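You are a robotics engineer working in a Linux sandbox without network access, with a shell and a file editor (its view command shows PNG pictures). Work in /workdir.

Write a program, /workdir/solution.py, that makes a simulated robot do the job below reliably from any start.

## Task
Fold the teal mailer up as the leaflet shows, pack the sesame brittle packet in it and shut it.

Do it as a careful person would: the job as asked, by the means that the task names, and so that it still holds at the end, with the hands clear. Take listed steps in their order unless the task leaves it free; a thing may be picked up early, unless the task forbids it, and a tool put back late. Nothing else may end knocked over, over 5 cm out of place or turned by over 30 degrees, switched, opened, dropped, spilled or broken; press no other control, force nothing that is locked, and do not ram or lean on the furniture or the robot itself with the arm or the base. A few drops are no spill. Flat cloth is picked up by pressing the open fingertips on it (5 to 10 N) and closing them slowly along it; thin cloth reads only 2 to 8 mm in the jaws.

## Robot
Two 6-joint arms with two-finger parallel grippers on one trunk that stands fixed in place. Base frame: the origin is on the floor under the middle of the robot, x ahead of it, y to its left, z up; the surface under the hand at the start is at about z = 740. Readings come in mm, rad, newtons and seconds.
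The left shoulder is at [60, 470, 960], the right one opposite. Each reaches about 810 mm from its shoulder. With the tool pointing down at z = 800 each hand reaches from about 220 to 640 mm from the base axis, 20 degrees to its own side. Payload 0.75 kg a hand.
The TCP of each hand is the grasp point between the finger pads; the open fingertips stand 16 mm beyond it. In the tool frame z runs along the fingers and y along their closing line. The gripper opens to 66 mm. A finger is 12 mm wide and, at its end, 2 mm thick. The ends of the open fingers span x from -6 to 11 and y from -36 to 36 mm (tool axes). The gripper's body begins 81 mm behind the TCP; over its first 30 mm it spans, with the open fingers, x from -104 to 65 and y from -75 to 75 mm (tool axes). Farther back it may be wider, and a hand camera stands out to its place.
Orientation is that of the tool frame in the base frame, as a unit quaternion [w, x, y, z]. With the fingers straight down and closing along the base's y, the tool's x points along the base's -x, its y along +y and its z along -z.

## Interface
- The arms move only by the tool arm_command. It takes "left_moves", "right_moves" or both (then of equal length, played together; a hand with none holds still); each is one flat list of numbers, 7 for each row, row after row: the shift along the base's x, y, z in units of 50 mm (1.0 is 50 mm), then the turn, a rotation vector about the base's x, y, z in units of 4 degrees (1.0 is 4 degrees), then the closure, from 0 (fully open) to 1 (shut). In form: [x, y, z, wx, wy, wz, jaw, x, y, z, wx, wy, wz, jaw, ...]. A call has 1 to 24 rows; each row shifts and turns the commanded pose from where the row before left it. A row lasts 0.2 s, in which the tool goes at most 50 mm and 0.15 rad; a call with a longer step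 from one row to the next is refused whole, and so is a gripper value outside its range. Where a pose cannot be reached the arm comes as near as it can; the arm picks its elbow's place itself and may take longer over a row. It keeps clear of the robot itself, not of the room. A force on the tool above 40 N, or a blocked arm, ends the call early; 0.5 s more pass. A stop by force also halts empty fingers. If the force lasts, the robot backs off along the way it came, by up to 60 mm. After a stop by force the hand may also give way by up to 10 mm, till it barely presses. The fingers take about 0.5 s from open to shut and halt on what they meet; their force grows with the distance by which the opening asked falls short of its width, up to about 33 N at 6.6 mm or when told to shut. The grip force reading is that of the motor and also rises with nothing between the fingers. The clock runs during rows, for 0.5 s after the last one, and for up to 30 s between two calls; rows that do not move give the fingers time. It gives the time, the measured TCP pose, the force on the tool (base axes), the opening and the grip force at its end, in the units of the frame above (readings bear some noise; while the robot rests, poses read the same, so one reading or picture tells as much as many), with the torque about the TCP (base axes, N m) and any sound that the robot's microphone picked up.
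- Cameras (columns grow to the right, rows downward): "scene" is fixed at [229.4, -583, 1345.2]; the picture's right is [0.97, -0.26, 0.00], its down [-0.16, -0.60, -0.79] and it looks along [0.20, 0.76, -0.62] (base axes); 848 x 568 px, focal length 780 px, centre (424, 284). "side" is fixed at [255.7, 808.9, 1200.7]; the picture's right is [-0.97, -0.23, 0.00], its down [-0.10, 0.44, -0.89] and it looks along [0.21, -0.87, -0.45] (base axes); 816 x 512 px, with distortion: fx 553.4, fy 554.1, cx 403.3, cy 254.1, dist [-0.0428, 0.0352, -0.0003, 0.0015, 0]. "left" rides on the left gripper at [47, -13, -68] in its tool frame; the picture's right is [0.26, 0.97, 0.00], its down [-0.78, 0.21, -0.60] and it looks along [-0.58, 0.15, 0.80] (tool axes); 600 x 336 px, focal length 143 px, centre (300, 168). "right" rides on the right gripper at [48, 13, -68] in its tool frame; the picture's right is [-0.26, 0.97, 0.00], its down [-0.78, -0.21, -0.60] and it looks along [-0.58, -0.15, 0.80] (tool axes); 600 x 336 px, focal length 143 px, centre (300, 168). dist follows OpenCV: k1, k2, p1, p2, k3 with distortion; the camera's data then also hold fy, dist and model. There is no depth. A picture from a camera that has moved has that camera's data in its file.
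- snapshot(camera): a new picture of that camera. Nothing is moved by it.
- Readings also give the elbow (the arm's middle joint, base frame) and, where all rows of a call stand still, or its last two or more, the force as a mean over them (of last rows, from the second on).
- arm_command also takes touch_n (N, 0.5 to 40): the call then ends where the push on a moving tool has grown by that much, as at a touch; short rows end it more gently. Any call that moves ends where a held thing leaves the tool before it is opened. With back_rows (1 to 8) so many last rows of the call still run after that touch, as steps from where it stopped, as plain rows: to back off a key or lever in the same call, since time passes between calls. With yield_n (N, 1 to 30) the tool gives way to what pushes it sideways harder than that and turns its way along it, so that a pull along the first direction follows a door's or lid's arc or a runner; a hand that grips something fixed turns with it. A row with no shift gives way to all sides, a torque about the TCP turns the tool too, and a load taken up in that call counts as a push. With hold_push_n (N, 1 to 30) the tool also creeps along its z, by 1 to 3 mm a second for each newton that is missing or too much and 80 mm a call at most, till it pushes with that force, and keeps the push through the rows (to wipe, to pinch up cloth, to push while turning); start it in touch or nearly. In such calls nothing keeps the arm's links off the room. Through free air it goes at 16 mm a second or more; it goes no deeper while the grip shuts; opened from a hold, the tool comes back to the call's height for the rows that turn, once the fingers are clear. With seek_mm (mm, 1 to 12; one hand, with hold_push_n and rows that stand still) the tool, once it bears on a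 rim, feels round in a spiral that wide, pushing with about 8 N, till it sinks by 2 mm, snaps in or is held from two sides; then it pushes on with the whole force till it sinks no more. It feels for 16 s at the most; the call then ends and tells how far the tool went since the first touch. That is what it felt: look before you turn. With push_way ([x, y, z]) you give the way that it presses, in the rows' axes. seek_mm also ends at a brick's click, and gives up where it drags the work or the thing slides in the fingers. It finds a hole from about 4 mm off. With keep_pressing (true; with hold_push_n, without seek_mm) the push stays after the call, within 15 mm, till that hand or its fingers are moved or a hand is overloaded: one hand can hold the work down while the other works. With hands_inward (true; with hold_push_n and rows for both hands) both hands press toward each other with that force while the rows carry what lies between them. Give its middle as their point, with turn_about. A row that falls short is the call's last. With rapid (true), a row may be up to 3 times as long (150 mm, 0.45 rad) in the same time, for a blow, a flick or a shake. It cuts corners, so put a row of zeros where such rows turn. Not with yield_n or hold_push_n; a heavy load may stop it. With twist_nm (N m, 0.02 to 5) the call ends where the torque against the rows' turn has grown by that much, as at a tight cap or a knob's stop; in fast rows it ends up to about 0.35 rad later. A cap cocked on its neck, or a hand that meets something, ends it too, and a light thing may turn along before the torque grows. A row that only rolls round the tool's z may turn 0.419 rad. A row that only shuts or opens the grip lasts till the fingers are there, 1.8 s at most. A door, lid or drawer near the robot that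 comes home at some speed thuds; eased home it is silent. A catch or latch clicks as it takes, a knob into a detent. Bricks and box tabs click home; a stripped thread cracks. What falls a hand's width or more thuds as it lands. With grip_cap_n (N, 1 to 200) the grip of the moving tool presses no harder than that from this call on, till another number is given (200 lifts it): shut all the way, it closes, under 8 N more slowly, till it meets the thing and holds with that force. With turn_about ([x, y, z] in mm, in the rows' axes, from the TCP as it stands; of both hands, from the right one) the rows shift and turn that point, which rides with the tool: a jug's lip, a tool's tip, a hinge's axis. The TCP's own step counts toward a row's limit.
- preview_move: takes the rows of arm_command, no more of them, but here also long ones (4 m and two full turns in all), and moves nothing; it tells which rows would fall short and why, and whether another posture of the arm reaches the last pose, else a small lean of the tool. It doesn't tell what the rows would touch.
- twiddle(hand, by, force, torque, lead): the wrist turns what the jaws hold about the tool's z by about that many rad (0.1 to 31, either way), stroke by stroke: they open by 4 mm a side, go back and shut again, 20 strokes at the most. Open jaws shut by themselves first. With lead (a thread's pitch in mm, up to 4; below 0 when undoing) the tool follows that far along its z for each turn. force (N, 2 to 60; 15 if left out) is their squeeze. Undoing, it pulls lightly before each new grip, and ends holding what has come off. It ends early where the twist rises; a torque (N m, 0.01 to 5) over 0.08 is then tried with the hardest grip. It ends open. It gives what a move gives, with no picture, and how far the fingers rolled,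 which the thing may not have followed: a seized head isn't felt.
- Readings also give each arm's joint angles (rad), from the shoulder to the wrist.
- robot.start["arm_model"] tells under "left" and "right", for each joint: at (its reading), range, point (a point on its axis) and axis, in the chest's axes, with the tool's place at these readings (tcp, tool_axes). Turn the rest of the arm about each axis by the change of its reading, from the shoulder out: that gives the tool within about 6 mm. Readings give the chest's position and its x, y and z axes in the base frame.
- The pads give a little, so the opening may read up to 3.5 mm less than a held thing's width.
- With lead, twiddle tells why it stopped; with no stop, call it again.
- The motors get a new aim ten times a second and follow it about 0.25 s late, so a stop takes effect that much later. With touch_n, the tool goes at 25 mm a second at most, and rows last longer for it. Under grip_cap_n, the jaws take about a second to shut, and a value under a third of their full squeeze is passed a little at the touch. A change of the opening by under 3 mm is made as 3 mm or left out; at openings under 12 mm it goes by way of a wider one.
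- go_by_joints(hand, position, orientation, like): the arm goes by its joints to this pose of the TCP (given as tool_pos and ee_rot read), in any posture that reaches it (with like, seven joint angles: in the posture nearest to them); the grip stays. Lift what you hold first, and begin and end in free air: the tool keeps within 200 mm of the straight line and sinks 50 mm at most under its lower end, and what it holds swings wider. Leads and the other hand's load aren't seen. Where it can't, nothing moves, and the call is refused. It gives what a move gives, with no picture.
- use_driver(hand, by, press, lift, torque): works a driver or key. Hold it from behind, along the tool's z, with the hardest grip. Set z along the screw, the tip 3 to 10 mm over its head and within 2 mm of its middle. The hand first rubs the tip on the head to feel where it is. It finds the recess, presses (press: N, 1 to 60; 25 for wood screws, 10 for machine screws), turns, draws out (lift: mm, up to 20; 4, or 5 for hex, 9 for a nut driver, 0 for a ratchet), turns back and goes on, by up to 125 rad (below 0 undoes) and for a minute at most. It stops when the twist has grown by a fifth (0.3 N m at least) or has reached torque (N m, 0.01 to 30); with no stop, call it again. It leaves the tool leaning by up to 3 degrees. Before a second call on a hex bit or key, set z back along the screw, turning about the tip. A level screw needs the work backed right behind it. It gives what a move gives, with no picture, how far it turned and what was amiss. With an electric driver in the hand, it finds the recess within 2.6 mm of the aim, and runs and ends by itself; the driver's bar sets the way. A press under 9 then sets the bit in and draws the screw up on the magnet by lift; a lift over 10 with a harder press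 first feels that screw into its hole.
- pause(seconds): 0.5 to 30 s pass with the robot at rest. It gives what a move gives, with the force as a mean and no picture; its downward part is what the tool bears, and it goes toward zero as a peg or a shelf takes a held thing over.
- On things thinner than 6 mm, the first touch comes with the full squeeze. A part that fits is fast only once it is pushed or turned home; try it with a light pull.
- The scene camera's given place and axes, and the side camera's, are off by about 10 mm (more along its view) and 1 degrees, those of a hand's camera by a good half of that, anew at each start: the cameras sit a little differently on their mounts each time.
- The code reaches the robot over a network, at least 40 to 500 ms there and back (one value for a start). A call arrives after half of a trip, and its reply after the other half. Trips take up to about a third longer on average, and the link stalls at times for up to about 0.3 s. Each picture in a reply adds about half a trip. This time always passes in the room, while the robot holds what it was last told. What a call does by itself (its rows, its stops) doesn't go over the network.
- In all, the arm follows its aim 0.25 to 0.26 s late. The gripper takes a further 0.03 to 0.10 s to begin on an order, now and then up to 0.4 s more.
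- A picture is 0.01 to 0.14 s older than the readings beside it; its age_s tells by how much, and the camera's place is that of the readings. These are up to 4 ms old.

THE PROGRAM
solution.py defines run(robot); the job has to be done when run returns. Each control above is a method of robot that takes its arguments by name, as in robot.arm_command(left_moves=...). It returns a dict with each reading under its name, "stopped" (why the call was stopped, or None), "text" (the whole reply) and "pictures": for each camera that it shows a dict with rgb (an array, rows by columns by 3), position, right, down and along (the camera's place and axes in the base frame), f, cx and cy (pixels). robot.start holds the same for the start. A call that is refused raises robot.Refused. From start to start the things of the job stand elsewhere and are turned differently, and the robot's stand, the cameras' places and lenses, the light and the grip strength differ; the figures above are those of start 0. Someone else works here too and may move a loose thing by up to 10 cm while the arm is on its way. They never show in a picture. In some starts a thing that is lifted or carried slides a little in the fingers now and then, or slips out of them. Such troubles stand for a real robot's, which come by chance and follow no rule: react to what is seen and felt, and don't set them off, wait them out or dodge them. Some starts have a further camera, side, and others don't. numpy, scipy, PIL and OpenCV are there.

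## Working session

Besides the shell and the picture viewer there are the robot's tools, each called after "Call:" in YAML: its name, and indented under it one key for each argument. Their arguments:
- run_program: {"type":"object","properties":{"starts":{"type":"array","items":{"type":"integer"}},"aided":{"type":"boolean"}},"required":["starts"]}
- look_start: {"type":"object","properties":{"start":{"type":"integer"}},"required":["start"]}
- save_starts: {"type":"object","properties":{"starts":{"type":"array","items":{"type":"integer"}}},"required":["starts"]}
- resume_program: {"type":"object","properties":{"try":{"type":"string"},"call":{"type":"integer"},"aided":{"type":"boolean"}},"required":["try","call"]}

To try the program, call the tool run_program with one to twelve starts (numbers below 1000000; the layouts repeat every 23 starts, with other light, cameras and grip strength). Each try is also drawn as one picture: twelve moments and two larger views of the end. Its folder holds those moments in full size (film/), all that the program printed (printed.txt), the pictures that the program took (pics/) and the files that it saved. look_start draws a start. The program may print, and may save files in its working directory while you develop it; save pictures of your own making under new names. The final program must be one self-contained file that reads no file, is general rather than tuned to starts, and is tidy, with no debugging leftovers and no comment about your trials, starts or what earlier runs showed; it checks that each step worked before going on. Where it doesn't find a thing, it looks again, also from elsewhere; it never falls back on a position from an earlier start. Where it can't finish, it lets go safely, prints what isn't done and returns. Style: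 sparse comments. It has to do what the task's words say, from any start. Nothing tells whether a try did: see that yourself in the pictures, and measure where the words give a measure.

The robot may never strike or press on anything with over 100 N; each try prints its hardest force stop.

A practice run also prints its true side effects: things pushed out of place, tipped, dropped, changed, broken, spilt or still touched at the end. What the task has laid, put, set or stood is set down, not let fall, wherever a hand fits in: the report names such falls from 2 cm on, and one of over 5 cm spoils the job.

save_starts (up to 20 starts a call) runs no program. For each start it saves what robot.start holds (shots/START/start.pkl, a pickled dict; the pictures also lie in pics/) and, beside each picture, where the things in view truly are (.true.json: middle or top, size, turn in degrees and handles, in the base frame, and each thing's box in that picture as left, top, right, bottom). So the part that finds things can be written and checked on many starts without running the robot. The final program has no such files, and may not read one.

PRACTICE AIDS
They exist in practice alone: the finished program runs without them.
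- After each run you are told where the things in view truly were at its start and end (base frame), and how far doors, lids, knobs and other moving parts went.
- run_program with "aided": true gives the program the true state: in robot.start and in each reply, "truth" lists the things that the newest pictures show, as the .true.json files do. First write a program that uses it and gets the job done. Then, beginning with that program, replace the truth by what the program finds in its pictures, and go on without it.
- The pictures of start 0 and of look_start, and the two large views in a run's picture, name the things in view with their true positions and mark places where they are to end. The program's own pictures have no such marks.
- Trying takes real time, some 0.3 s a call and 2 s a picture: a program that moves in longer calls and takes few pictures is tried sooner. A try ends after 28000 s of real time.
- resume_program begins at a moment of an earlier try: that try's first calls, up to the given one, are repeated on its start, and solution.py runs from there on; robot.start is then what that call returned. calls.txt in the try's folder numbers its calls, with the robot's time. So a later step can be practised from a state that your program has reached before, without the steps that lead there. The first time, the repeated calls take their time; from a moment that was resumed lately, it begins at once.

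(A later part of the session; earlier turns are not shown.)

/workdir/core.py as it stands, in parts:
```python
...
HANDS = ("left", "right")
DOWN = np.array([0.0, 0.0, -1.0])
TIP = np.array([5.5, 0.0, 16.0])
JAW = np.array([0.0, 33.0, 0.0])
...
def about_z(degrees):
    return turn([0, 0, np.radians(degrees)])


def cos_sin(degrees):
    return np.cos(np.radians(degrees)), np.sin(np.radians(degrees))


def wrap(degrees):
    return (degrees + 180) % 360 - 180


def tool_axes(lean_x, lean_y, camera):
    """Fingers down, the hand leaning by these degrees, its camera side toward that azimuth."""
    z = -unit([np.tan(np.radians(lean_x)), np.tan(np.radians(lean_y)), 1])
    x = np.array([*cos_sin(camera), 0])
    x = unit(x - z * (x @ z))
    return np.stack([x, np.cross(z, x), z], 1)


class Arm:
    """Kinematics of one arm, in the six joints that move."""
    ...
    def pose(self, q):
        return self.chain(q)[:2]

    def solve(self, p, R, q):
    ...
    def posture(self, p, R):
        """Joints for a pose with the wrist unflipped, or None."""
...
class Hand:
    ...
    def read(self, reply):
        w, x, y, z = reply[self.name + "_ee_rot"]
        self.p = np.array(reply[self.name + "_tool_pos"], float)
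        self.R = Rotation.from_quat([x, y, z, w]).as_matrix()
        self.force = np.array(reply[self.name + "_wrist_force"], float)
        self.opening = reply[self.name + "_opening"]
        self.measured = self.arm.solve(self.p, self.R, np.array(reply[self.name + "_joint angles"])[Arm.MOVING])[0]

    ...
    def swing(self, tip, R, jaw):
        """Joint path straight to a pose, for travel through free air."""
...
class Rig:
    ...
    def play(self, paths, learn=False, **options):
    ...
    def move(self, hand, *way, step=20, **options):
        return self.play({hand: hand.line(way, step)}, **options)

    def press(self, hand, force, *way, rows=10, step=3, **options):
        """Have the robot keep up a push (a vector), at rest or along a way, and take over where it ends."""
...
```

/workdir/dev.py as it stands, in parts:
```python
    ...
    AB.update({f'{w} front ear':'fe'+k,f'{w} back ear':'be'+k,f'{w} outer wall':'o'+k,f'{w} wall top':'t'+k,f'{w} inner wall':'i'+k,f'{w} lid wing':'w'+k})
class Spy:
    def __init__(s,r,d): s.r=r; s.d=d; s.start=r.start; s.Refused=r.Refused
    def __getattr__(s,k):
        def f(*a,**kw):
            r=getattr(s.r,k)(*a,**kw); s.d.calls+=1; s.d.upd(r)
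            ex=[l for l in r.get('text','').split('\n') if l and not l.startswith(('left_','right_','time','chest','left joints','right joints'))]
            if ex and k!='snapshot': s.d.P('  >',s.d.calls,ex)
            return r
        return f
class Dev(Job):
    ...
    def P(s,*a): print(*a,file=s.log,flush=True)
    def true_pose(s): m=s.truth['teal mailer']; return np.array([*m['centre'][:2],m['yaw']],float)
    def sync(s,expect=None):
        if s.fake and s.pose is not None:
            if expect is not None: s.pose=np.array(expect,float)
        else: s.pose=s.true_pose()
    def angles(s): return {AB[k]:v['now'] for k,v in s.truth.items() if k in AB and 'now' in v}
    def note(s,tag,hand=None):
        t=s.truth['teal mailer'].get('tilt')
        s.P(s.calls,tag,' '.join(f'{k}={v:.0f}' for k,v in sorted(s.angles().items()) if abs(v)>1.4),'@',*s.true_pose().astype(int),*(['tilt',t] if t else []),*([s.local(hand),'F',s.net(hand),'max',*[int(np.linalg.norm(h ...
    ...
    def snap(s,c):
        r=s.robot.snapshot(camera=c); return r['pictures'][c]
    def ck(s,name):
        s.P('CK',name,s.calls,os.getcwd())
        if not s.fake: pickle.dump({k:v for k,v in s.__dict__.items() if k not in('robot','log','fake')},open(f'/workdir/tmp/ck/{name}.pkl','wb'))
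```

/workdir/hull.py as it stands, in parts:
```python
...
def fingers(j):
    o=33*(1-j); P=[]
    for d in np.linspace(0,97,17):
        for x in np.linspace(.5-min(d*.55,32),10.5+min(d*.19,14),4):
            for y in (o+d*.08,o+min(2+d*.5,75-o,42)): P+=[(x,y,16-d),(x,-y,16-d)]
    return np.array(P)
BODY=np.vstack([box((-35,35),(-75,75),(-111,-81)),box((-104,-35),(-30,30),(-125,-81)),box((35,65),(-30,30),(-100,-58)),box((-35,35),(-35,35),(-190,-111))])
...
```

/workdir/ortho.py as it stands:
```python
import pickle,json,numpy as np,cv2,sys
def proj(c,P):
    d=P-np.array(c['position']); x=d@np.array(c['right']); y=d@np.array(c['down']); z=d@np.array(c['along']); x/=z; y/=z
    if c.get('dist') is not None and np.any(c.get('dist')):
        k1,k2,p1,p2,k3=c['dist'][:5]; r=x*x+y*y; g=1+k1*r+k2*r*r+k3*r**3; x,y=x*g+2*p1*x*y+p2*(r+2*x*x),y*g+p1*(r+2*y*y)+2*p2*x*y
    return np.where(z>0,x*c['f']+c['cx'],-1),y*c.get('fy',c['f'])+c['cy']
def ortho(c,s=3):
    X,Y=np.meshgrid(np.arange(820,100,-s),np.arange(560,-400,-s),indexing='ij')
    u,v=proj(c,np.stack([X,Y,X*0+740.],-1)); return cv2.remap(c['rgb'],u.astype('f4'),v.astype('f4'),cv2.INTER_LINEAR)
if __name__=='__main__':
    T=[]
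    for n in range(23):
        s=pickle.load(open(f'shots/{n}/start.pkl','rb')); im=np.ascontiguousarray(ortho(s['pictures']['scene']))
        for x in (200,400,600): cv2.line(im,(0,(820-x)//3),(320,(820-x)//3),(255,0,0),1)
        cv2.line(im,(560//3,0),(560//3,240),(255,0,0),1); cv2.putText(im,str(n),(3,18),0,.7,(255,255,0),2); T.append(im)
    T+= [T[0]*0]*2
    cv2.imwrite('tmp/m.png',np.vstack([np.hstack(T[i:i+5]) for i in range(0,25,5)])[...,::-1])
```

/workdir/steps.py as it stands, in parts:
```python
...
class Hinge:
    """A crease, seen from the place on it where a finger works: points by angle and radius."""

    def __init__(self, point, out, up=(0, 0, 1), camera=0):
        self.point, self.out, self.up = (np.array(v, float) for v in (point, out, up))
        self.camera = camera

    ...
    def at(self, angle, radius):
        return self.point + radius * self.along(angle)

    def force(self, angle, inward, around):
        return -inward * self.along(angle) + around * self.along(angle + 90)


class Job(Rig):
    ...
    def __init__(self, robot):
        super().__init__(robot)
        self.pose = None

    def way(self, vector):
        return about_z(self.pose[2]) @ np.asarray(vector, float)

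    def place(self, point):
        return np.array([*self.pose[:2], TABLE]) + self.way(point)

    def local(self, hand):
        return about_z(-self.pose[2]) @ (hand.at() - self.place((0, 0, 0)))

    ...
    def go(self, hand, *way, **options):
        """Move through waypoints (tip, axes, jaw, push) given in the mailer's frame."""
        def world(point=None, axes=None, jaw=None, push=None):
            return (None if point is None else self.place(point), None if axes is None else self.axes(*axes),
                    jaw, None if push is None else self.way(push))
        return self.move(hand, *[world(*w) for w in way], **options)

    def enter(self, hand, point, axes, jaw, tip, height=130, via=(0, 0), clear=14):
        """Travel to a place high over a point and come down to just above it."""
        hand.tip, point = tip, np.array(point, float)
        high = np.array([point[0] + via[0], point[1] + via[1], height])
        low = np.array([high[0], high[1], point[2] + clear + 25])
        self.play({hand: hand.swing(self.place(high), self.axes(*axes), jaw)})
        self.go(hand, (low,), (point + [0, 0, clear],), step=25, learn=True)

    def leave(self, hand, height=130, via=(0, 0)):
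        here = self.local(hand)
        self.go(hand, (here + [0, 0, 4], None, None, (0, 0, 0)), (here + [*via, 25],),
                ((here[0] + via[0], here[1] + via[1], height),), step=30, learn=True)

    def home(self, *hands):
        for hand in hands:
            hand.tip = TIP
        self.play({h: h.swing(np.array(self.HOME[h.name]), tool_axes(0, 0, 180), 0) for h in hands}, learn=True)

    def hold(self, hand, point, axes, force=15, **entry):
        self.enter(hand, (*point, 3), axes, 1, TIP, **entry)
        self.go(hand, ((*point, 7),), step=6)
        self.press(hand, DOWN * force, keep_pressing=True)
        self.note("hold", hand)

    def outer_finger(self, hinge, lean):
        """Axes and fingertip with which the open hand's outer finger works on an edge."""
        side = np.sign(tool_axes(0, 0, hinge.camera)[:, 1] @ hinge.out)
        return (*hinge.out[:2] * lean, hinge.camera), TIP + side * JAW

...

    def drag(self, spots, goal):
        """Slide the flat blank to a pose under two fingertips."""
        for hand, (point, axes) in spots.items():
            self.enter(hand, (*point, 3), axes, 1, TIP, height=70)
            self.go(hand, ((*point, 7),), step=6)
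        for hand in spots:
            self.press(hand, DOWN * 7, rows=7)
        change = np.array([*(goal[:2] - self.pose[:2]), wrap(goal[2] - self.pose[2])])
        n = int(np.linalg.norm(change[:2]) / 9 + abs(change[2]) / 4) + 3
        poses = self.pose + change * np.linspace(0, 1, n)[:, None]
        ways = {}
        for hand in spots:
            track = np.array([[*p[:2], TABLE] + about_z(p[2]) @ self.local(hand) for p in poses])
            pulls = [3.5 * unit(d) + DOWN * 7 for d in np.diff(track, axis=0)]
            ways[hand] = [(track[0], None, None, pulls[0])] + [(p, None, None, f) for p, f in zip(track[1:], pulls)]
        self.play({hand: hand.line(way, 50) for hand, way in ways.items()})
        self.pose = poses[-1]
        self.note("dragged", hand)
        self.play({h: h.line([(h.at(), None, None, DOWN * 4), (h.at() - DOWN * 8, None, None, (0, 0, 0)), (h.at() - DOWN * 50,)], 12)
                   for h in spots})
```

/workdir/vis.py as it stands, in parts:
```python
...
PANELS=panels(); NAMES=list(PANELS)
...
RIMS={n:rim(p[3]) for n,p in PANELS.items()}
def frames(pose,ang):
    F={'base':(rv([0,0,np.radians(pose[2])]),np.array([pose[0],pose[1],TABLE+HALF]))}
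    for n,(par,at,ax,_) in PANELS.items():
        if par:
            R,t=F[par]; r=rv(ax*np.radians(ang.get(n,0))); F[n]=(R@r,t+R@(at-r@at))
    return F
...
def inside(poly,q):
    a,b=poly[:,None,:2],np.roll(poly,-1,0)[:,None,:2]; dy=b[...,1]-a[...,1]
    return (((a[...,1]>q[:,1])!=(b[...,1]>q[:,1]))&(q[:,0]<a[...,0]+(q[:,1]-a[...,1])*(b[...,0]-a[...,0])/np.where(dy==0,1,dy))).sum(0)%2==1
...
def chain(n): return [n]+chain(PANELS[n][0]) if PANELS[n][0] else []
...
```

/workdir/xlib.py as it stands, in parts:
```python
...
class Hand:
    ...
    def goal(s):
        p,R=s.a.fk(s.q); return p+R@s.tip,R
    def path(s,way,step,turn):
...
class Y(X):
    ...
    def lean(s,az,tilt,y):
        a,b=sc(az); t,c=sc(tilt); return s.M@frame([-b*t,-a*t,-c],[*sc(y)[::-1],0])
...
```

Call:
resume_program:
  try: "runs/027_start19"
  call: 15
  aided: true

```text
start 19: the program ran to its end; ended at 156 s after 59 calls; force stops 0; side effects: none; picture: runs/031_start19/film.png
truly, at the start (base frame, mm): teal mailer middle [420.0, -13.0, 741.0], turned 4.0 degrees; sesame brittle packet middle [466.0, -183.0, 753.0], turned -156.0 degrees; teal mailer inside top [420.0, -9.0, 743.0], turned 4.0 degrees; pleated sleeve middle [505.0, -400.0, 782.0], turned 90.0 degrees; carbon cartridge middle [395.0, -365.0, 776.0], turned 90.0 degrees; teal mailer left lid wing middle [315.0, 141.0, 741.0], turned to 0.0 degrees (shut 90.0, open 0.0); teal mailer left back ear middle [309.0, 59.0, 741.0], turned to 0.0 degrees (shut 90.0, open 0.0); teal mailer lid middle [409.0, 146.0, 741.0], turned to -0.0 degrees (shut 90.0, open 0.0); teal mailer back wall middle [414.0, 67.0, 741.0], turned to -0.0 degrees (shut 90.0, open 0.0); teal mailer tuck flap middle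 [404.0, 221.0, 741.0], turned to -0.0 degrees (shut 90.0, open 0.0); teal mailer left outer wall middle [308.0, -21.0, 741.0], turned to -0.0 degrees (shut 90.0, open 0.0); teal mailer left wall top middle [278.0, -23.0, 741.0], turned to 0.0 degrees (shut 90.0, open 0.0); teal mailer left inner wall middle [249.0, -25.0, 741.0], turned to 0.0 degrees (shut 90.0, open 0.0); teal mailer right lid wing middle [502.0, 154.0, 741.0], turned to 0.0 degrees (shut 90.0, open 0.0); teal mailer right back ear middle [520.0, 73.0, 741.0], turned to 0.0 degrees (shut 90.0, open 0.0); filter lever middle [286.0, -360.0, 749.0], turned -120.0 degrees
truly, at the end (base frame, mm): teal mailer middle [374.0, 38.0, 742.0], turned -37.0 degrees; sesame brittle packet middle [466.0, -183.0, 753.0], turned -156.0 degrees; teal mailer inside top [376.0, 42.0, 743.0], turned -37.0 degrees; teal mailer tuck flap middle [397.0, 69.0, 910.0], turned to -0.4 degrees (shut 90.0, open 0.0); teal mailer right lid wing middle [486.0, 30.0, 839.0], turned to 0.1 degrees (shut 90.0, open 0.0); teal mailer right back ear middle [498.0, 26.0, 764.0], turned to 0.1 degrees (shut 90.0, open 0.0); teal mailer lid middle [411.0, 87.0, 838.0], turned to 46.0 degrees (shut 90.0, open 0.0); teal mailer right wall top middle [487.0, -48.0, 742.0], turned to 0.7 degrees (shut 90.0, open 0.0); teal mailer right outer wall middle [463.0, -30.0, 741.0], turned to -0.0 degrees (shut 90.0, open 0.0); teal mailer right inner wall middle [510.0, -66.0, 742.0], turned to -0.0 degrees (shut 90.0, open 0.0); teal mailer right front ear middle [410.0, -89.0, 746.0], turned to 0.1 degrees (shut 90.0, open 0.0); teal mailer left lid wing middle [337.0, 144.0, 839.0], turned to 0.2 degrees (shut 90.0, open 0.0); teal mailer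 back wall middle [414.0, 91.0, 765.0], turned to 62.5 degrees (shut 90.0, open 0.0); teal mailer front wall middle [325.0, -25.0, 746.0], turned to 10.7 degrees (shut 90.0, open 0.0); teal mailer left back ear middle [330.0, 155.0, 764.0], turned to 0.3 degrees (shut 90.0, open 0.0); teal mailer left outer wall middle [284.0, 107.0, 742.0], turned to 0.5 degrees (shut 90.0, open 0.0)
truly, parts that move: teal mailer left lid wing turns from 90 (shut) to 0 (open) degrees: 0 at the start, 0 to 0.2 on the way, 0.2 at the end; teal mailer left back ear turns from 90 (shut) to 0 (open) degrees: 0 at the start, 0 to 0.3 on the way, 0.3 at the end; teal mailer lid turns from 90 (shut) to 0 (open) degrees: -0 at the start, -0 to 81.5 on the way, 46 at the end; teal mailer back wall turns from 90 (shut) to 0 (open) degrees: -0 at the start, -0.2 to 118.4 on the way, 62.5 at the end; teal mailer tuck flap turns from 90 (shut) to 0 (open) degrees: -0 at the start, -5.6 to 9.4 on the way, -0.4 at the end; teal mailer left outer wall turns from 90 (shut) to 0 (open) degrees: -0 at the start, -0 to 2.6 on the way, 0.5 at the end; teal mailer left wall top turns from 90 (shut) to 0 (open) degrees: 0 at the start, 0 to 0 on the way, 0 at the end; teal mailer left inner wall turns from 90 (shut) to 0 (open) degrees: 0 at the start, 0 to 0 on the way, 0 at the end
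```

```bash
cd /workdir; ./lg
```

```text
24 dragged  @ 396 18 -24 [ 70.4 -53.5   3.6] F [-2 13 -1] max 12 13
26 drag  @ 396 17 -24
35 dragged  @ 382 51 -37 [ 68.8 -47.7   3.9] F [ 2 -5 -2] max 10 5
37 drag  @ 381 51 -38
CK c2 39 /workdir/runs/031_start19
44 hold  @ 381 51 -38 [ 13.9 -66.2   2.7] F [ 2  2 16] max 5 16
48 landed  @ 381 51 -38 [  7.7 268.5  -0.6] F [-1 -1  6] max 6 17
50 edge  @ 381 51 -38 [  5.  256.9   0.2] F [13 16  4] max 21 17
51 peel T=9 lid=33 @ 380 49 -37 [  3.8 226.8  88.3] F [ 9 14  4] max 16 19
52 peeled lid=8 @ 380 49 -38 [  6.1 265.1  20.3] F [-13  -5   1] max 13 18
54 under lid=8 @ 380 49 -38 [  8.3 245.8  -0.7] F [15  7 -4] max 17 17
55 sweep 40 B=11 F=22 T=2 lid=25 o+=2 o-=2 @ 378 46 -38 tilt 22 [ 10.5 162.3 179.2] F [-1  1 -6] max 6 18
56 sweep 75 B=13 F=54 T=2 lid=29 o+=3 o-=3 @ 366 31 -38 tilt 54 [ 14.   13.1 269.2] F [-18   2  -6] max 19 18
57 down B=4 F=34 T=2 lid=17 o+=3 o-=2 @ 375 42 -38 tilt 34 [ 11.8 147.  197.4] F [2 2 3] max 4 15
58 free B=3 F=27 T=2 lid=15 @ 370 33 -38 tilt 33 [ 11.5 148.4 195.4] F [-2  0  2] max 2 6
59 rest F=25 lid=12 @ 374 39 -37 [ 11.3 285.6  14. ] F [-15  -6   2] max 15 6
CK e 59 /workdir/runs/031_start19
63 hold F=25 lid=12 @ 374 39 -37 [125.1  -3.    3.8] F [ 5 10 16] max 9 19
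65 under F=25 lid=12 @ 374 39 -37 [-18.7 246.4  -0.8] F [12  6 -2] max 13 19
66 sweep 45 B=19 F=25 T=4 lid=36 @ 374 39 -37 tilt 1 [-18.1 172.6 118.2] F [ 0  2 -6] max 6 18
67 sweep 90 B=49 F=25 T=3 lid=60 @ 374 39 -37 [-16.7  48.7 155.8] F [-13   2   0] max 13 18
68 sweep 130 B=80 F=25 T=3 lid=73 @ 374 39 -37 [-19.  -47.2 107. ] F [2 1 4] max 4 16
69 sweep 155 B=100 F=25 T=3 lid=82 @ 374 39 -37 [-20.6 -78.6  51.7] F [-1  0  4] max 3 17
70 sweep 168 B=112 F=13 lid=81 @ 374 39 -37 [-21.4 -87.1  22.2] F [-11   4   6] max 13 15
71 sweep 175 B=118 T=-6 lid=81 @ 374 39 -37 [-21.1 -89.5   9.8] F [-13   5  12] max 18 15
73 back B=63 F=11 lid=46 @ 374 39 -37 [-16.6 107.4 213.2] F [ 1  1 -5] max 5 15
CK f 74 /workdir/runs/031_start19
```

View /workdir/runs/031_start19/film.png

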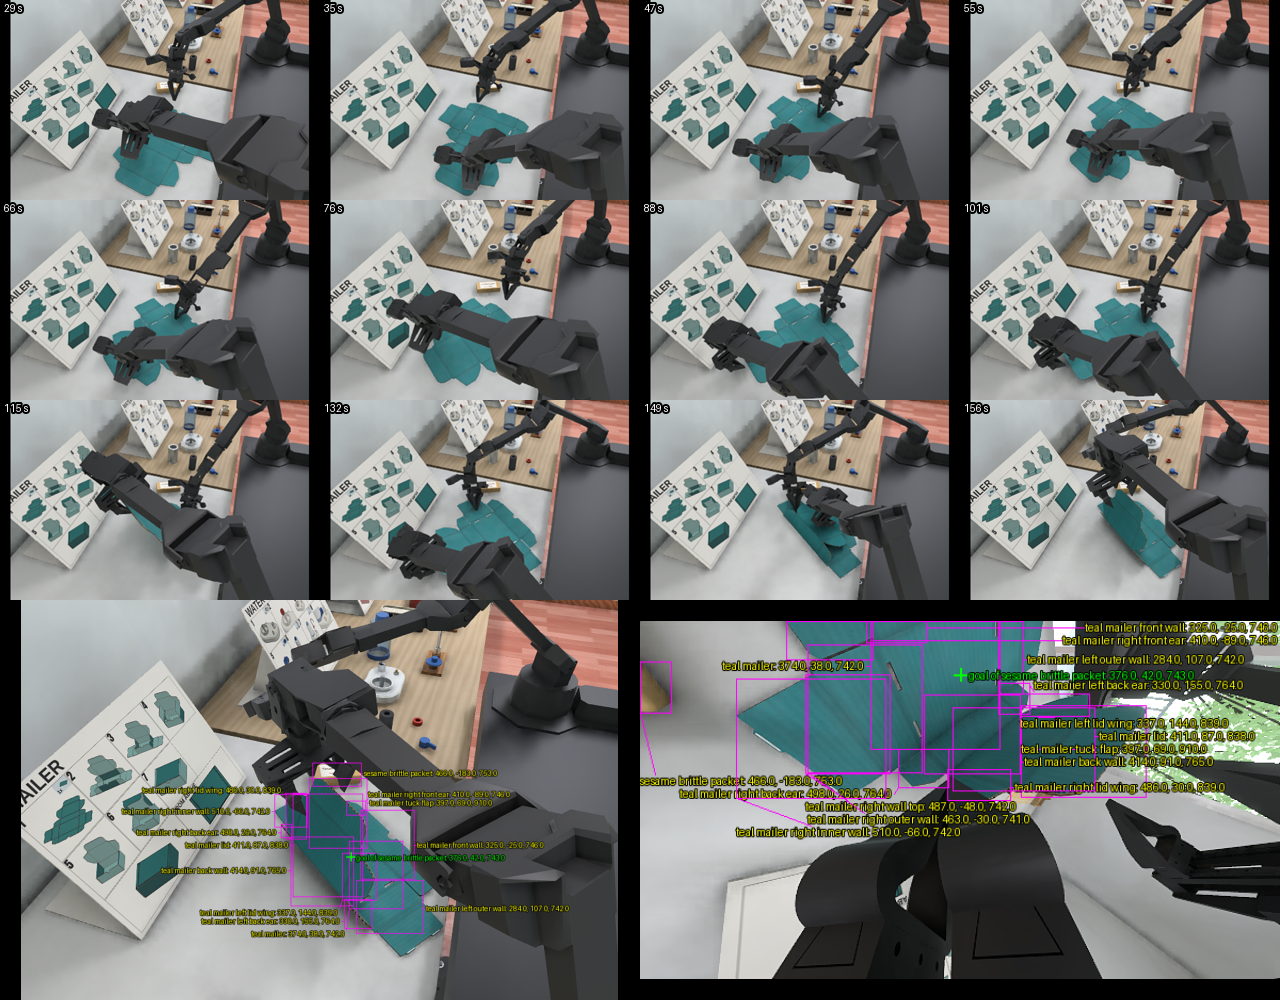

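```bash
cd /workdir; python3 - <<'E'
s=open('steps.py').read()
a=s.index('    def outer_finger'); b=s.index('    def drag')
new='''    def arc(self, hand, hinge, *stations, step=15, **options):
        """Carry the fingertip round a hinge through stations (angle, radius, lean, force inward, force around)."""
        rows = [np.r_[a, r, hinge.lean(lean), inward, around] for a, r, lean, inward, around in stations]
        rows = rows[:1] + [a + (b - a) * k for a, b in zip(rows, rows[1:])
                           for k in np.linspace(0, 1, int(abs(b[0] - a[0]) / 10) + 2)[1:]]
        return self.go(hand, *[(hinge.at(a, r), lean, None, hinge.force(a, inward, around))
                               for a, r, *lean, inward, around in rows], step=step, **options)

    def find_edge(self, hand, hinge, length, lean, inward, opening=66):
        """Land the open hand's outer finger outside a panel and slide it against the edge; gives its radius."""
        side = np.sign(tool_axes(0, 0, hinge.camera)[:, 1] @ hinge.out)
        outside = hinge.at(0, length + 10)
        self.enter(hand, outside, hinge.lean(lean), 1 - opening / 66, TIP + side * JAW * opening / 66)
        self.go(hand, (outside + [0, 0, 5],), step=6)
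        self.press(hand, DOWN * 3)
        hinge.point[2] = self.local(hand)[2]
        self.note("landed", hand)
        self.press(hand, DOWN * 3, (self.place(hinge.at(0, length - 6)),), rows=0)
        self.press(hand, DOWN * 2.5 + self.way(hinge.force(0, inward, 0)), rows=8)
        self.note("edge", hand)
        return (self.local(hand) - hinge.point) @ hinge.out

    def peel(self, hand, hinge, length, angle, inward=11, around=2):
        """Raise a flat panel's edge by friction till its crease gives."""
        r = self.find_edge(hand, hinge, length, 20, inward)
        self.arc(hand, hinge, (4, r, 20, inward, 0.6), (14, r, 20, inward, around), (angle, r, 20, inward, around), step=12)
        self.note("peel", hand)
        self.arc(hand, hinge, (angle * 0.7, r, 20, inward / 2, 0), (angle * 0.45, r, 20, 0, 0),
                 (angle * 0.25, r + 4, 20, 0, 0), (angle * 0.25, r + 18, 20, 0, 0), step=12)
        self.note("peeled", hand)
        return r

    def slip_under(self, hand, hinge, edge, lean, overlap=7):
        self.go(hand, (hinge.at(0, edge + 14) + [0, 0, 8], hinge.lean(lean)), (hinge.at(0, edge + 10) + [0, 0, 2.5],),
                step=8)
        self.go(hand, (hinge.at(0, edge - overlap) + [0, 0, 2.5],), step=5)
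        self.note("under", hand)

'''
s=s[:a]+new+s[b:]
s=s.replace('''    def force(self, angle''','''    def lean(self, lean):
        """A number leans the hand outward from the hinge; a tuple gives its axes in full."""
        return (*self.out[:2] * lean, self.camera) if np.isscalar(lean) else lean

    def force(self, angle''')
open('steps.py','w').write(s)
E
cat > solution.py <<'E'
import sys; sys.path.insert(0,'/workdir')
from dev import *
def run(robot):
    j=Dev(robot,'e'); L,R=j.hands; e=149.9+53; z=-.6
    j.hold(R,(128,-5),(38,-20,-90),13,height=90); j.sync()
    h=Hinge((-15,54,z),(0,1,0),camera=180); j.slip_under(L,h,e,32)
    j.arc(L,h,(10,e-10,32,0,1.8),(60,e-12,32,0,1.8)); j.note('60',L)
    j.arc(L,h,(70,e-12,32,0,1.8),(130,e-12,32,0,1.8)); j.note('130',L)
    j.arc(L,h,(120,e-12,32,0,0),(58,e-8,35,0,0)); j.note('back',L)
    j.arc(L,h,(56,e-55,35,0,0),(90,e-55,35,0,2.4),(130,e-55,35,0,2.4)); j.note('130',L)
    j.arc(L,h,(140,e-55,35,0,2.4),(170,e-55,40,0,2.4)); j.note('170',L)
    j.arc(L,h,(175,e-55,40,0,8)); j.note('175',L)
    j.arc(L,h,(170,e-55,40,0,0),(120,e-50,30,0,0),(85,e-40,10,0,0),(83,e+20,10,0,0)); j.note('back',L)
    j.leave(R); j.snap('scene'); j.sync(); j.note('rest'); j.ck('f')
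    j.go(L,((-150,40,230),),((-150,0,150),))
    j.hold(L,(-35,15),(-35,-18,200),13,height=100,via=(-30,-10))
    h=Hinge((28,-54,0),(0,-1,0),camera=180)
    r=j.find_edge(R,h,53.8,30,4,opening=33); j.P('r',r)
    j.arc(R,h,(8,r,30,4,3),(25,min(r,45),30,4,7),(55,min(r,41),30,1,8)); j.note('55',R)
    j.arc(R,h,(65,41,30,0,8),(90,41,30,0,8)); j.note('90',R)
    j.arc(R,h,(100,41,30,0,8),(125,41,25,0,8)); j.note('125',R); j.ck('g')
    j.arc(R,h,(135,41,25,0,8),(150,41,20,0,8)); j.note('150',R)
    j.arc(R,h,(160,41,20,0,8)); j.note('160',R)
    j.arc(R,h,(150,41,20,0,0),(80,45,20,0,0),(70,70,20,0,0)); j.note('free',R)
    j.snap('scene'); j.note('rest'); j.ck('h')
E
python3 dry.py 19
```

```text
call 78 line [16] {'left platform': -1.09}
call 83 line [18] {'right ik/sing': 0.1}
call 84 line [18] {'right ik/sing': 0.1}
call 85 line [18] {'right platform': -4.54}Traceback (most recent call last):
  File "/workdir/dry.py", line 52, in <module>
    f=Fake(int(sys.argv[1])); runpy.run_path('/workdir/solution.py')['run'](f); print('dry ok',f.n)
                              ~~~~~~~~~~~~~~~~~~~~~~~~~~~~~~~~~~~~~~~~~~~~~^^^
  File "/workdir/solution.py", line 19, in run
    j.arc(R,h,(8,r,30,4,3),(25,min(r,45),30,4,7),(55,min(r,41),30,1,8)); j.note('55',R)
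    ~~~~~^^^^^^^^^^^^^^^^^^^^^^^^^^^^^^^^^^^^^^^^^^^^^^^^^^^^^^^^^^^^^^
  File "/workdir/steps.py", line 81, in arc
    return self.go(hand, *[(hinge.at(a, r), lean, None, hinge.force(a, inward, around))
           ~~~~~~~^^^^^^^^^^^^^^^^^^^^^^^^^^^^^^^^^^^^^^^^^^^^^^^^^^^^^^^^^^^^^^^^^^^^^
                           for a, r, *lean, inward, around in rows], step=step, **options)
                           ^^^^^^^^^^^^^^^^^^^^^^^^^^^^^^^^^^^^^^^^^^^^^^^^^^^^^^^^^^^^^^^
  File "/workdir/steps.py", line 50, in go
    return self.move(hand, *[world(*w) for w in way], **options)
           ~~~~~~~~~^^^^^^^^^^^^^^^^^^^^^^^^^^^^^^^^^^^^^^^^^^^^
  File "/workdir/core.py", line 216, in move
    return self.play({hand: hand.line(way, step)}, **options)
                            ~~~~~~~~~^^^^^^^^^^^
  File "/workdir/core.py", line 156, in line
    raise Trouble(f"the {self.name} arm cannot reach {np.round(new[0])}")
core.Trouble: the right arm cannot reach [ 266. -151.  763.]
```

```bash
cd /workdir; cat > tmp/map.py <<'E'
import sys,pickle; sys.path.insert(0,'/workdir')
from core import *
s=pickle.load(open('/workdir/shots/19/start.pkl','rb')); A=Arm(s,'right'); print(A.range.round(2).tolist())
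for z in (745,800,930):
  print('z',z,'rows: radial lean (+ = away from the shoulder); cols: distance; value q5 deg')
  print('    ',*[f'{d:4d}' for d in range(300,800,50)])
  for l in (-60,-45,-30,-15,0,15,30,45):
    o=[]
    for d in range(300,800,50):
        R=tool_axes(l,0,180); p=np.array([60+d,-470,z])-R@TIP
        q,m=A.solve(p,R,np.array([0,.6,1.2,0,1.0,0]))
        o.append(f'{np.degrees(q[4]):4.0f}' if m<1 else '   -')
    print(f'{l:4d}',*o)
E
python3 tmp/map.py
```

```text
[[-3.05, 3.05], [-1.82, 1.22], [0.03, 3.11], [-3.05, 3.05], [-1.83, 2.2], [-3.05, 3.05]]
z 745 rows: radial lean (+ = away from the shoulder); cols: distance; value q5 deg
      300  350  400  450  500  550  600  650  700  750
 -60  -89  -74  -63  -54  -46  -37  -29  -21  -11    -
 -45  -53  -42  -34  -26  -19  -12   -4    4   15    -
 -30  -20  -13   -6    0    7   14   22   32    -    -
 -15    7   13   19   25   32   40   49    -    -    -
   0   30   35   42   48   56   66    -    -    -    -
  15   50   56   63   71   82    -    -    -    -    -
  30   68   76   84   95    -    -    -    -    -    -
  45   86   95  106    -    -    -    -    -    -    -
z 800 rows: radial lean (+ = away from the shoulder); cols: distance; value q5 deg
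      300  350  400  450  500  550  600  650  700  750
 -60  -73  -61  -52  -45  -38  -31  -23  -16   -7    5
 -45  -34  -28  -22  -17  -11   -5    2   10   20    -
 -30   -4   -0    4    9   15   21   28   38   53    -
 -15   20   24   28   33   39   46   56   73    -    -
   0   40   45   50   56   63   73    -    -    -    -
  15   59   64   70   78   88    -    -    -    -    -
  30   76   82   90  101    -    -    -    -    -    -
  45   92  100  110    -    -    -    -    -    -    -
z 930 rows: radial lean (+ = away from the shoulder); cols: distance; value q5 deg
      300  350  400  450  500  550  600  650  700  750
 -60  -13  -17  -18  -16  -14  -10   -5    1    8   19
 -45   12    9    8   10   12   16   21   27   37    -
 -30   33   31   31   33   36   41   47   56    -    -
 -15   50   50   52   55   59   66   76    -    -    -
   0   67   68   72   76   83   94    -    -    -    -
  15   82   85   90   97  109    -    -    -    -    -
  30   97  102  109  120    -    -    -    -    -    -
  45  110  117    -    -    -    -    -    -    -    -
```

```bash
cd /workdir; python3 - <<'E'
import json,collections
N=collections.Counter()
for n in range(23):
    T={}
    for c in ['scene','side','left','right']:
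        try:
            for t in json.load(open(f'shots/{n}/pics/000_{c}.true.json'))['things']: T[t['name']]=t
        except FileNotFoundError: pass
    for k in T:
        if not k.startswith('teal'): N[k]+=1
print(N)
E
python3 ortho.py
```

```text
Counter({'sesame brittle packet': 23, 'holder bar': 13, 'filter lever': 6, 'carbon cartridge': 6, 'cartridge stopper': 3, 'water filter base': 3, 'spout stand': 3, 'rubber seal': 1, 'leaflet': 1, 'pleated sleeve': 1, 'upper tier': 1})
```

View /workdir/tmp/m.png

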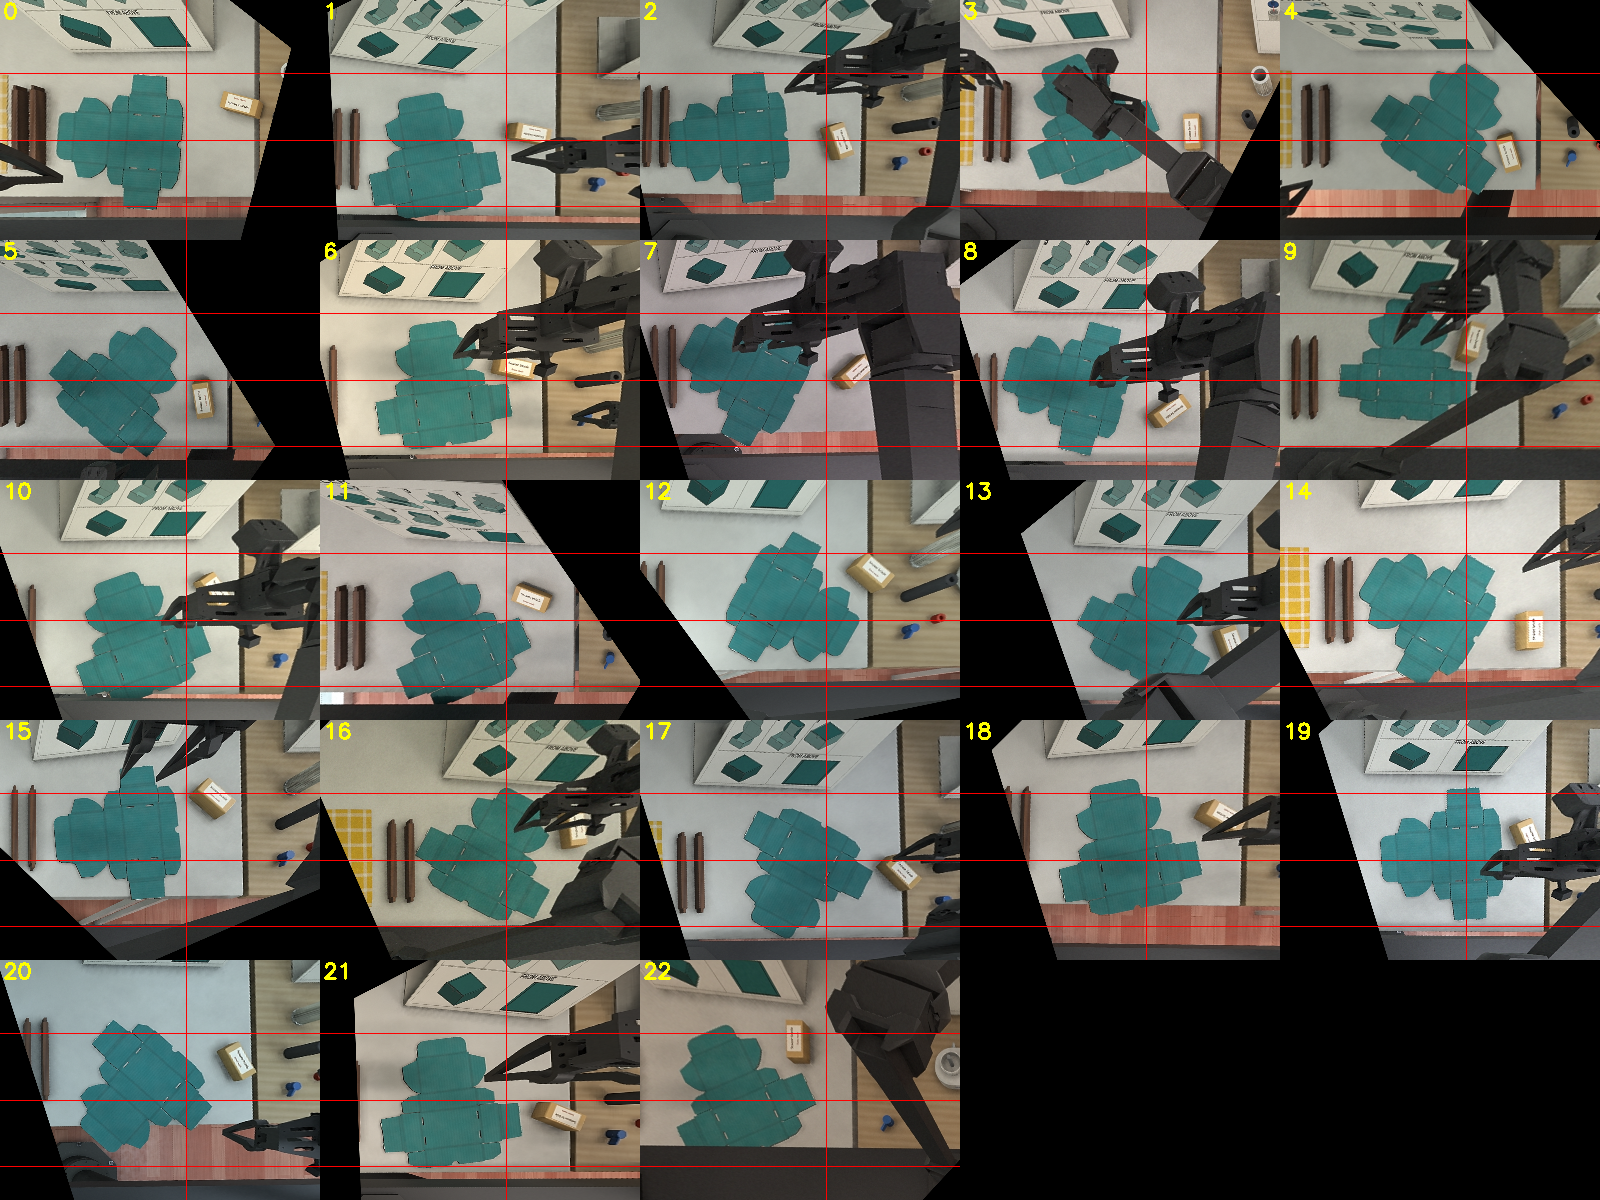

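```bash
cd /workdir; python3 - <<'E'
s=open('steps.py').read()
s=s.replace('''    def drag(self''','''    def along_lid(self, length):
        """A point on the middle line of lid and tuck, this far from the lid's crease, and the slope there."""
        point, slope = np.array([0, 54, 1.4]), 0
        for name, part in (("back", 53), ("lid", min(length, 104.6)), ("tuck", max(length - 104.6, 0))):
            slope += self.angle[name] if part else 0
            point += part * np.array([0, *cos_sin(slope)])
        return point, slope

    def carry(self, hand, goal, camera=180):
        """Take the box by its standing tuck and set it down elsewhere."""
        point, slope = self.along_lid(128)
        axes = (-20 if hand is self.left else 20, 90 - slope, camera)
        back = -self.way((0, 0, 0)) - tool_axes(*axes)[:, 2]
        hand.tip = TIP
        self.play({hand: hand.swing(self.place(point + 60 * back), self.axes(*axes), 0)})
        self.go(hand, (point,), step=12, learn=True)
        self.go(hand, (None, None, 1), (), ())
        self.note("gripped", hand)
        self.go(hand, (point + [0, 0, 14],), step=7)
        start, way = self.pose, []
        change = np.array([*(goal[:2] - start[:2]), wrap(goal[2] - start[2])])
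        for k in np.linspace(0, 1, 5)[1:]:
            self.pose = start + k * change
            way.append((self.place(point + [0, 0, 14]), self.axes(*axes)))
        self.move(hand, *way)
        self.note("carried", hand)
        self.go(hand, (point + [0, 0, 4],), (point - [0, 0, 2],), step=4)
        self.go(hand, (None, None, 0.8), (None, None, 0), (), (point + 60 * back,))

    def drag(self''').replace("back = -self.way((0, 0, 0)) - tool_axes","back = -tool_axes")
s=s.replace("        self.pose = None\n","        self.pose, self.angle = None, {}\n")
open('steps.py','w').write(s)
s=open('dev.py').read()
s=s.replace('''    def sync(s,expect=None):
        if s.fake and s.pose is not None:
            if expect is not None: s.pose=np.array(expect,float)
        else: s.pose=s.true_pose()
''','''    def sync(s,expect=None,**ang):
        if s.fake and s.pose is not None:
            if expect is not None: s.pose=np.array(expect,float)
            s.angle={**getattr(s,'angle',{}),**ang}
        else: s.pose=s.true_pose(); s.angle={LONG.get(k,k):v for k,v in s.angles().items()}
''').replace("class Spy:","LONG={'F':'front','B':'back','T':'tuck',**{a+k:b+k for k in '-+' for a,b in dict(fe='fear',be='bear',o='outer',t='top',i='inner',w='wing').items()}}\nclass Spy:")
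open('dev.py','w').write(s)
E
cat > solution.py <<'E'
import sys; sys.path.insert(0,'/workdir')
from dev import *
def run(robot):
    j=Dev(robot,'e'); L,R=j.hands; e=149.9+53; z=-.6
    j.hold(R,(128,-5),(38,-20,-90),13,height=90); j.sync()
    h=Hinge((-15,54,z),(0,1,0),camera=180); j.slip_under(L,h,e,32)
    j.arc(L,h,(10,e-10,32,0,1.8),(60,e-12,32,0,1.8)); j.note('60',L)
    j.arc(L,h,(70,e-12,32,0,1.8),(130,e-12,32,0,1.8)); j.note('130',L)
    j.arc(L,h,(120,e-12,32,0,0),(58,e-8,35,0,0)); j.note('back',L)
    j.arc(L,h,(56,e-55,35,0,0),(90,e-55,35,0,2.4),(130,e-55,35,0,2.4)); j.note('130',L)
    j.arc(L,h,(140,e-55,35,0,2.4),(170,e-55,40,0,2.4)); j.note('170',L)
    j.arc(L,h,(175,e-55,40,0,8)); j.note('175',L)
    j.arc(L,h,(170,e-55,40,0,0),(120,e-50,30,0,0),(85,e-40,10,0,0),(83,e+40,10,0,0)); j.note('back',L)
    j.leave(R,via=(20,-30)); j.snap('scene'); j.sync(back=82,lid=15,tuck=0); j.note('rest')
    j.home(R); j.carry(L,np.array([420,60,-90.])); j.snap('scene'); j.sync(); j.note('moved'); j.ck('f')
    j.go(L,((-150,20,250),),((-150,-30,150),))
    j.hold(L,(-25,-32),(-35,0,180),17,height=100,via=(-30,0))
    h=Hinge((62,-54,0),(0,-1,0),camera=180)
    r=j.find_edge(R,h,53.8,30,4,opening=33); j.P('r',r)
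    j.arc(R,h,(8,r,30,4,3),(25,min(r,45),30,4,7),(55,min(r,41),30,1,8)); j.note('55',R)
    j.arc(R,h,(65,41,30,0,8),(90,41,30,0,8)); j.note('90',R)
    j.arc(R,h,(100,41,30,0,8),(115,41,25,2,8)); j.note('115',R); j.ck('g')
    j.leave(L,via=(-30,10)); j.note('alone',R)
    j.arc(R,h,(125,41,25,2,8),(150,41,20,0,8)); j.note('150',R)
    j.arc(R,h,(160,41,20,0,8)); j.note('160',R)
    j.arc(R,h,(150,41,20,0,0),(80,45,20,0,0),(70,70,20,0,0)); j.note('free',R)
    j.snap('scene'); j.note('rest'); j.ck('h')
E
python3 dry.py 19 2>&1 | tail
```

```text
    r=j.find_edge(R,h,53.8,30,4,opening=33); j.P('r',r)
  File "/workdir/steps.py", line 88, in find_edge
    self.enter(hand, outside, hinge.lean(lean), 1 - opening / 66, TIP + side * JAW * opening / 66)
    ~~~~~~~~~~^^^^^^^^^^^^^^^^^^^^^^^^^^^^^^^^^^^^^^^^^^^^^^^^^^^^^^^^^^^^^^^^^^^^^^^^^^^^^^^^^^^^
  File "/workdir/steps.py", line 57, in enter
    self.play({hand: hand.swing(self.place(high), self.axes(*axes), jaw)})
                     ~~~~~~~~~~^^^^^^^^^^^^^^^^^^^^^^^^^^^^^^^^^^^^^^^^^
  File "/workdir/core.py", line 165, in swing
    raise Trouble(f"the {self.name} arm cannot reach {np.round(tip)}")
core.Trouble: the right arm cannot reach [302.  -2. 870.]
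```

```bash
cd /workdir; cat > tmp/map.py <<'E'
import sys,pickle; sys.path.insert(0,'/workdir')
from core import *
s=pickle.load(open('/workdir/shots/19/start.pkl','rb')); A=Arm(s,'right'); A.range[5]=[-9,9]
print('right arm; azimuth (base) of camera side at which j6=180, and q5; rows: tip; cols: lean azimuth (30 deg lean)')
print('                 vert   ',*[f'{a:8d}' for a in range(0,360,45)])
for p in ((300,0,745),(400,0,780),(420,-140,745),(450,-40,780),(350,100,780),(460,60,900)):
    o=[]
    for l,a in [(0,0)]+[(30,a) for a in range(0,360,45)]:
        t=np.tan(np.radians(l)); c,s_=cos_sin(a); R=tool_axes(np.degrees(np.arctan(t*c)),np.degrees(np.arctan(t*s_)),230)
        q=A.posture(np.array(p)-R@TIP,R)
        if q is None: o.append('       -'); continue
        q2=q.copy(); q2[5]=np.pi; x=A.pose(q2)[1]; z=x[:,2]; h=x[:,0]-z*x[2,0]/z[2]
        o.append(f'{np.degrees(np.arctan2(h[1],h[0])):5.0f}/{np.degrees(q[4]):2.0f}')
    print(f'{str(p):16s}',*o)
E
python3 tmp/map.py
```

```text
right arm; azimuth (base) of camera side at which j6=180, and q5; rows: tip; cols: lean azimuth (30 deg lean)
                 vert           0       45       90      135      180      225      270      315
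(300, 0, 745)       63/61    47/93        -        -    83/85   101/50    99/17    20/23    28/57
(400, 0, 780)       54/79        -        -        -        -    82/53    64/24    27/39    34/76
(420, -140, 745)    43/54    29/95        -    58/92    77/63    96/31        -    -9/34    10/66
(450, -40, 780)     48/79        -        -        -        -    76/48    51/23    20/43    30/83
(350, 100, 780)         -        -        -        -        -        -    74/37    48/42        -
(460, 60, 900)          -        -        -        -        -        -    55/56    48/73        -
```

```bash
cd /workdir; python3 - <<'E'
s=open('steps.py').read()
s=s.replace("camera=0):\n        self.point, self.out, self.up = (np.array(v, float) for v in (point, out, up))","camera=0, aside=(0, 0)):\n        self.point, self.out, self.up, self.aside = (np.array(v, float) for v in (point, out, up, aside))")
s=s.replace("(*self.out[:2] * lean, self.camera)","(*self.out[:2] * lean + self.aside, self.camera)")
open('steps.py','w').write(s)
s=open('solution.py').read()
s=s.replace("h=Hinge((62,-54,0),(0,-1,0),camera=180)","h=Hinge((62,-54,0),(0,-1,0),camera=0,aside=(10,0))").replace("(-25,-32),(-35,0,180)","(-25,-32),(-35,0,90)")
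open('solution.py','w').write(s)
E
python3 dry.py 19 2>&1 | tail
```

```text
    ~~~~~~^^^^^^^^^^^^^^^^^^^^^^^^^^^^^^^^^^^^^^^^^^^^^^^^^^
  File "/workdir/steps.py", line 71, in hold
    self.enter(hand, (*point, 3), axes, 1, TIP, **entry)
    ~~~~~~~~~~^^^^^^^^^^^^^^^^^^^^^^^^^^^^^^^^^^^^^^^^^^
  File "/workdir/steps.py", line 57, in enter
    self.play({hand: hand.swing(self.place(high), self.axes(*axes), jaw)})
                     ~~~~~~~~~~^^^^^^^^^^^^^^^^^^^^^^^^^^^^^^^^^^^^^^^^^
  File "/workdir/core.py", line 165, in swing
    raise Trouble(f"the {self.name} arm cannot reach {np.round(tip)}")
core.Trouble: the left arm cannot reach [388. 115. 840.]
```

```bash
cd /workdir; cat > tmp/map.py <<'E'
import sys,pickle; sys.path.insert(0,'/workdir')
from core import *
s=pickle.load(open('/workdir/shots/19/start.pkl','rb')); A=Arm(s,'left')
print(A.points.round(1),A.axes.round(2),A.p0,A.q0)
R=about_z(-90)@tool_axes(-35,0,90); p=np.array([388,115,840.])-R@TIP
A.range[5]=[-9,9]
for r in (0,2,-2): print(A.solve(p,R,np.array([-.8,.6,1.2,0,1.3,r])))
E
python3 tmp/map.py
```

```text
[[  60.   470.   912. ]
 [  60.   470.   960. ]
 [ 158.7  340.7 1219. ]
 [ 279.   183.1 1192.7]
 [ 339.1  104.3 1179.6]
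 [ 338.2  105.4 1074.8]] [[ 0.    0.   -1.  ]
 [ 0.79  0.61  0.  ]
 [ 0.79  0.61  0.  ]
 [-0.6   0.79  0.13]
 [ 0.79  0.61 -0.  ]
 [ 0.01 -0.01  1.  ]] [337.4 106.4 979.9] [9.18920e-01 3.64770e-01 1.33779e+00 7.00000e-04 1.45281e+00 9.16820e-01]
(array([0.62249354, 0.39582584, 1.89197345, 0.8645844 , 0.65862512,
       3.11298039]), np.float64(0.00954045761427754))
(array([0.62249954, 0.39583451, 1.89196359, 0.86461225, 0.65864436,
       3.11295301]), np.float64(1.3235565852934973e-05))
(array([ 0.6225104 ,  0.39578994,  1.89201173,  0.86463718,  0.65862891,
       -3.17024713]), np.float64(0.014011631846158711))
```

```bash
cd /workdir; cat > scan.py <<'E'
import sys,pickle,itertools; sys.path.insert(0,'/workdir')
from steps import *
from hull import fingers,BODY,cKDTree
import vis
np.set_printoptions(precision=0,suppress=True,linewidth=200)
S=pickle.load(open('/workdir/shots/19/start.pkl','rb')); A={h:Arm(S,h) for h in HANDS}
GR={}
for n,(_,_,_,p) in vis.PANELS.items():
    g=np.stack(np.meshgrid(np.arange(-203,203,5.),np.arange(-110,262,5.)),-1).reshape(-1,2); g=g[vis.inside(p,g)]
    GR[n]=np.vstack([np.c_[g,0*g[:,0]],vis.RIMS[n][0]])
def mailer(pose,ang,skip=()):
    ang={**{k[:-1]+s:v for k,v in ang.items() if k[-1]=='*' for s in '+-'},**ang}
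    return cKDTree(np.vstack([GR[n]@R.T+t for n,(R,t) in vis.frames(pose,ang).items() if n not in skip]))
def config(h,pose,point,axes,jaw=1,tip=TIP):
    Z=about_z(pose[2]); R=Z@tool_axes(*axes); t=np.array([*pose[:2],740])+Z@point; q=A[h].posture(t-R@tip,R)
    if q is None: return None
    p,R,J,P=A[h].chain(q); H=np.vstack([fingers(jaw),BODY])@R.T+p
    L=np.vstack([np.linspace(P[2],P[4],16),np.linspace(P[4],p-R[:,2]*190,3)])
    d=lambda a:np.hypot(np.maximum(a[:,0]-177,0),np.maximum(a[:,2]-833,0)).min()
    return dict(q=q,H=H,L=L,far=H[np.linalg.norm(H-t,axis=1)>30],room=min(d(H)-15,d(L)-50,H[-len(BODY):,2].min()-745),
                joint=min(np.degrees(q[4]),(175-abs(np.degrees(q[5])))/2,np.degrees(A[h].range[2,1]-q[2])/2))
def gap(a,b):
    ta,tb=cKDTree(a['H']),cKDTree(b['H'])
    return min(ta.query(b['H'],distance_upper_bound=80)[0].min()-8,ta.query(b['L'])[0].min()-35,tb.query(a['L'])[0].min()-35,cKDTree(a['L']).query(b['L'])[0].min()-70)
def show(C,M):
    for k in ('joint','room'): print(k,np.array([c[k] if c else -99 for c in C]))
    print('mailer',np.array([m.query(c['far'])[0].min() if c else -99 for c,m in zip(C,M)]))
def holders(h,pose,C,M,points,lu,lv,cams=range(-180,180,30),top=6):
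    o=[]
    for pt,a in itertools.product(points,itertools.product(lu,lv,cams)):
        c=config(h,pose,(*pt,3),a); c2=c and config(h,pose,(*pt,100),a)
        if not c2: continue
        r=[min(c['joint'],c2['joint']),c['room'],min(m.query(c['far'])[0].min() for m in M)*1.5]
        if min(r)>4: r.append(min(gap(c,w) for w in C if w)); o.append((min(r),sum(np.minimum(r,30)),pt,a,np.array(r)))
    for x in sorted(o,key=lambda x:-x[0]-.1*x[1])[:top]: print(x[2:])
E
cat > tmp/s.py <<'E'
import sys; sys.path.insert(0,'/workdir')
from scan import *
pose=(420,60,-90)
h=Hinge((62,-54,0),(0,-1,0),camera=0,aside=(10,0)); st=[(2,64,30),(25,45,30),(55,41,30),(90,41,30),(115,41,25),(160,41,20)]
side=np.sign(tool_axes(0,0,h.camera)[:,1]@h.out)
C=[config('right',pose,h.at(a,r),h.lean(l),.5,TIP+side*JAW/2) for a,r,l in st]
M=[mailer(pose,dict(back=82,lid=15,front=a),skip=['base','outer-','outer+']) for a,r,l in st]
show(C,M); holders('left',pose,C[:-1],M[:-1],[(-25,-30)],(-40,-30,-20),(-10,0,10))
E
python3 tmp/s.py
```

```text
joint [36. 37. 38. 39. 40. 42.]
room [-6. 19. 40. 65. 84. 64.]
mailer [16. 19. 13. 17. 21. 12.]
```

```bash
cd /workdir; cat > tmp/s.py <<'E'
import sys; sys.path.insert(0,'/workdir')
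from scan import *
pose=(430,50,-90)
h=Hinge((62,-54,0),(0,-1,0),camera=0,aside=(10,0)); st=[(2,64,30),(25,45,30),(55,41,30),(90,41,30),(105,41,25)]
side=np.sign(tool_axes(0,0,h.camera)[:,1]@h.out)
C=[config('right',pose,h.at(a,r),h.lean(l),.5,TIP+side*JAW/2) for a,r,l in st]
M=[mailer(pose,dict(back=82,lid=15,front=a),skip=['base','outer-','outer+']) for a,r,l in st]
show(C,M)
for v in (-28,-20,-10): holders('left',pose,C,M,[(-25,v),(-40,v)],(-45,-35,-25),(-10,0,10),top=3)
E
python3 tmp/s.py
```

```text
joint [35. 36. 37. 38. 39.]
room [ 4. 28. 49. 74. 87.]
mailer [16. 19. 13. 17. 19.]
```

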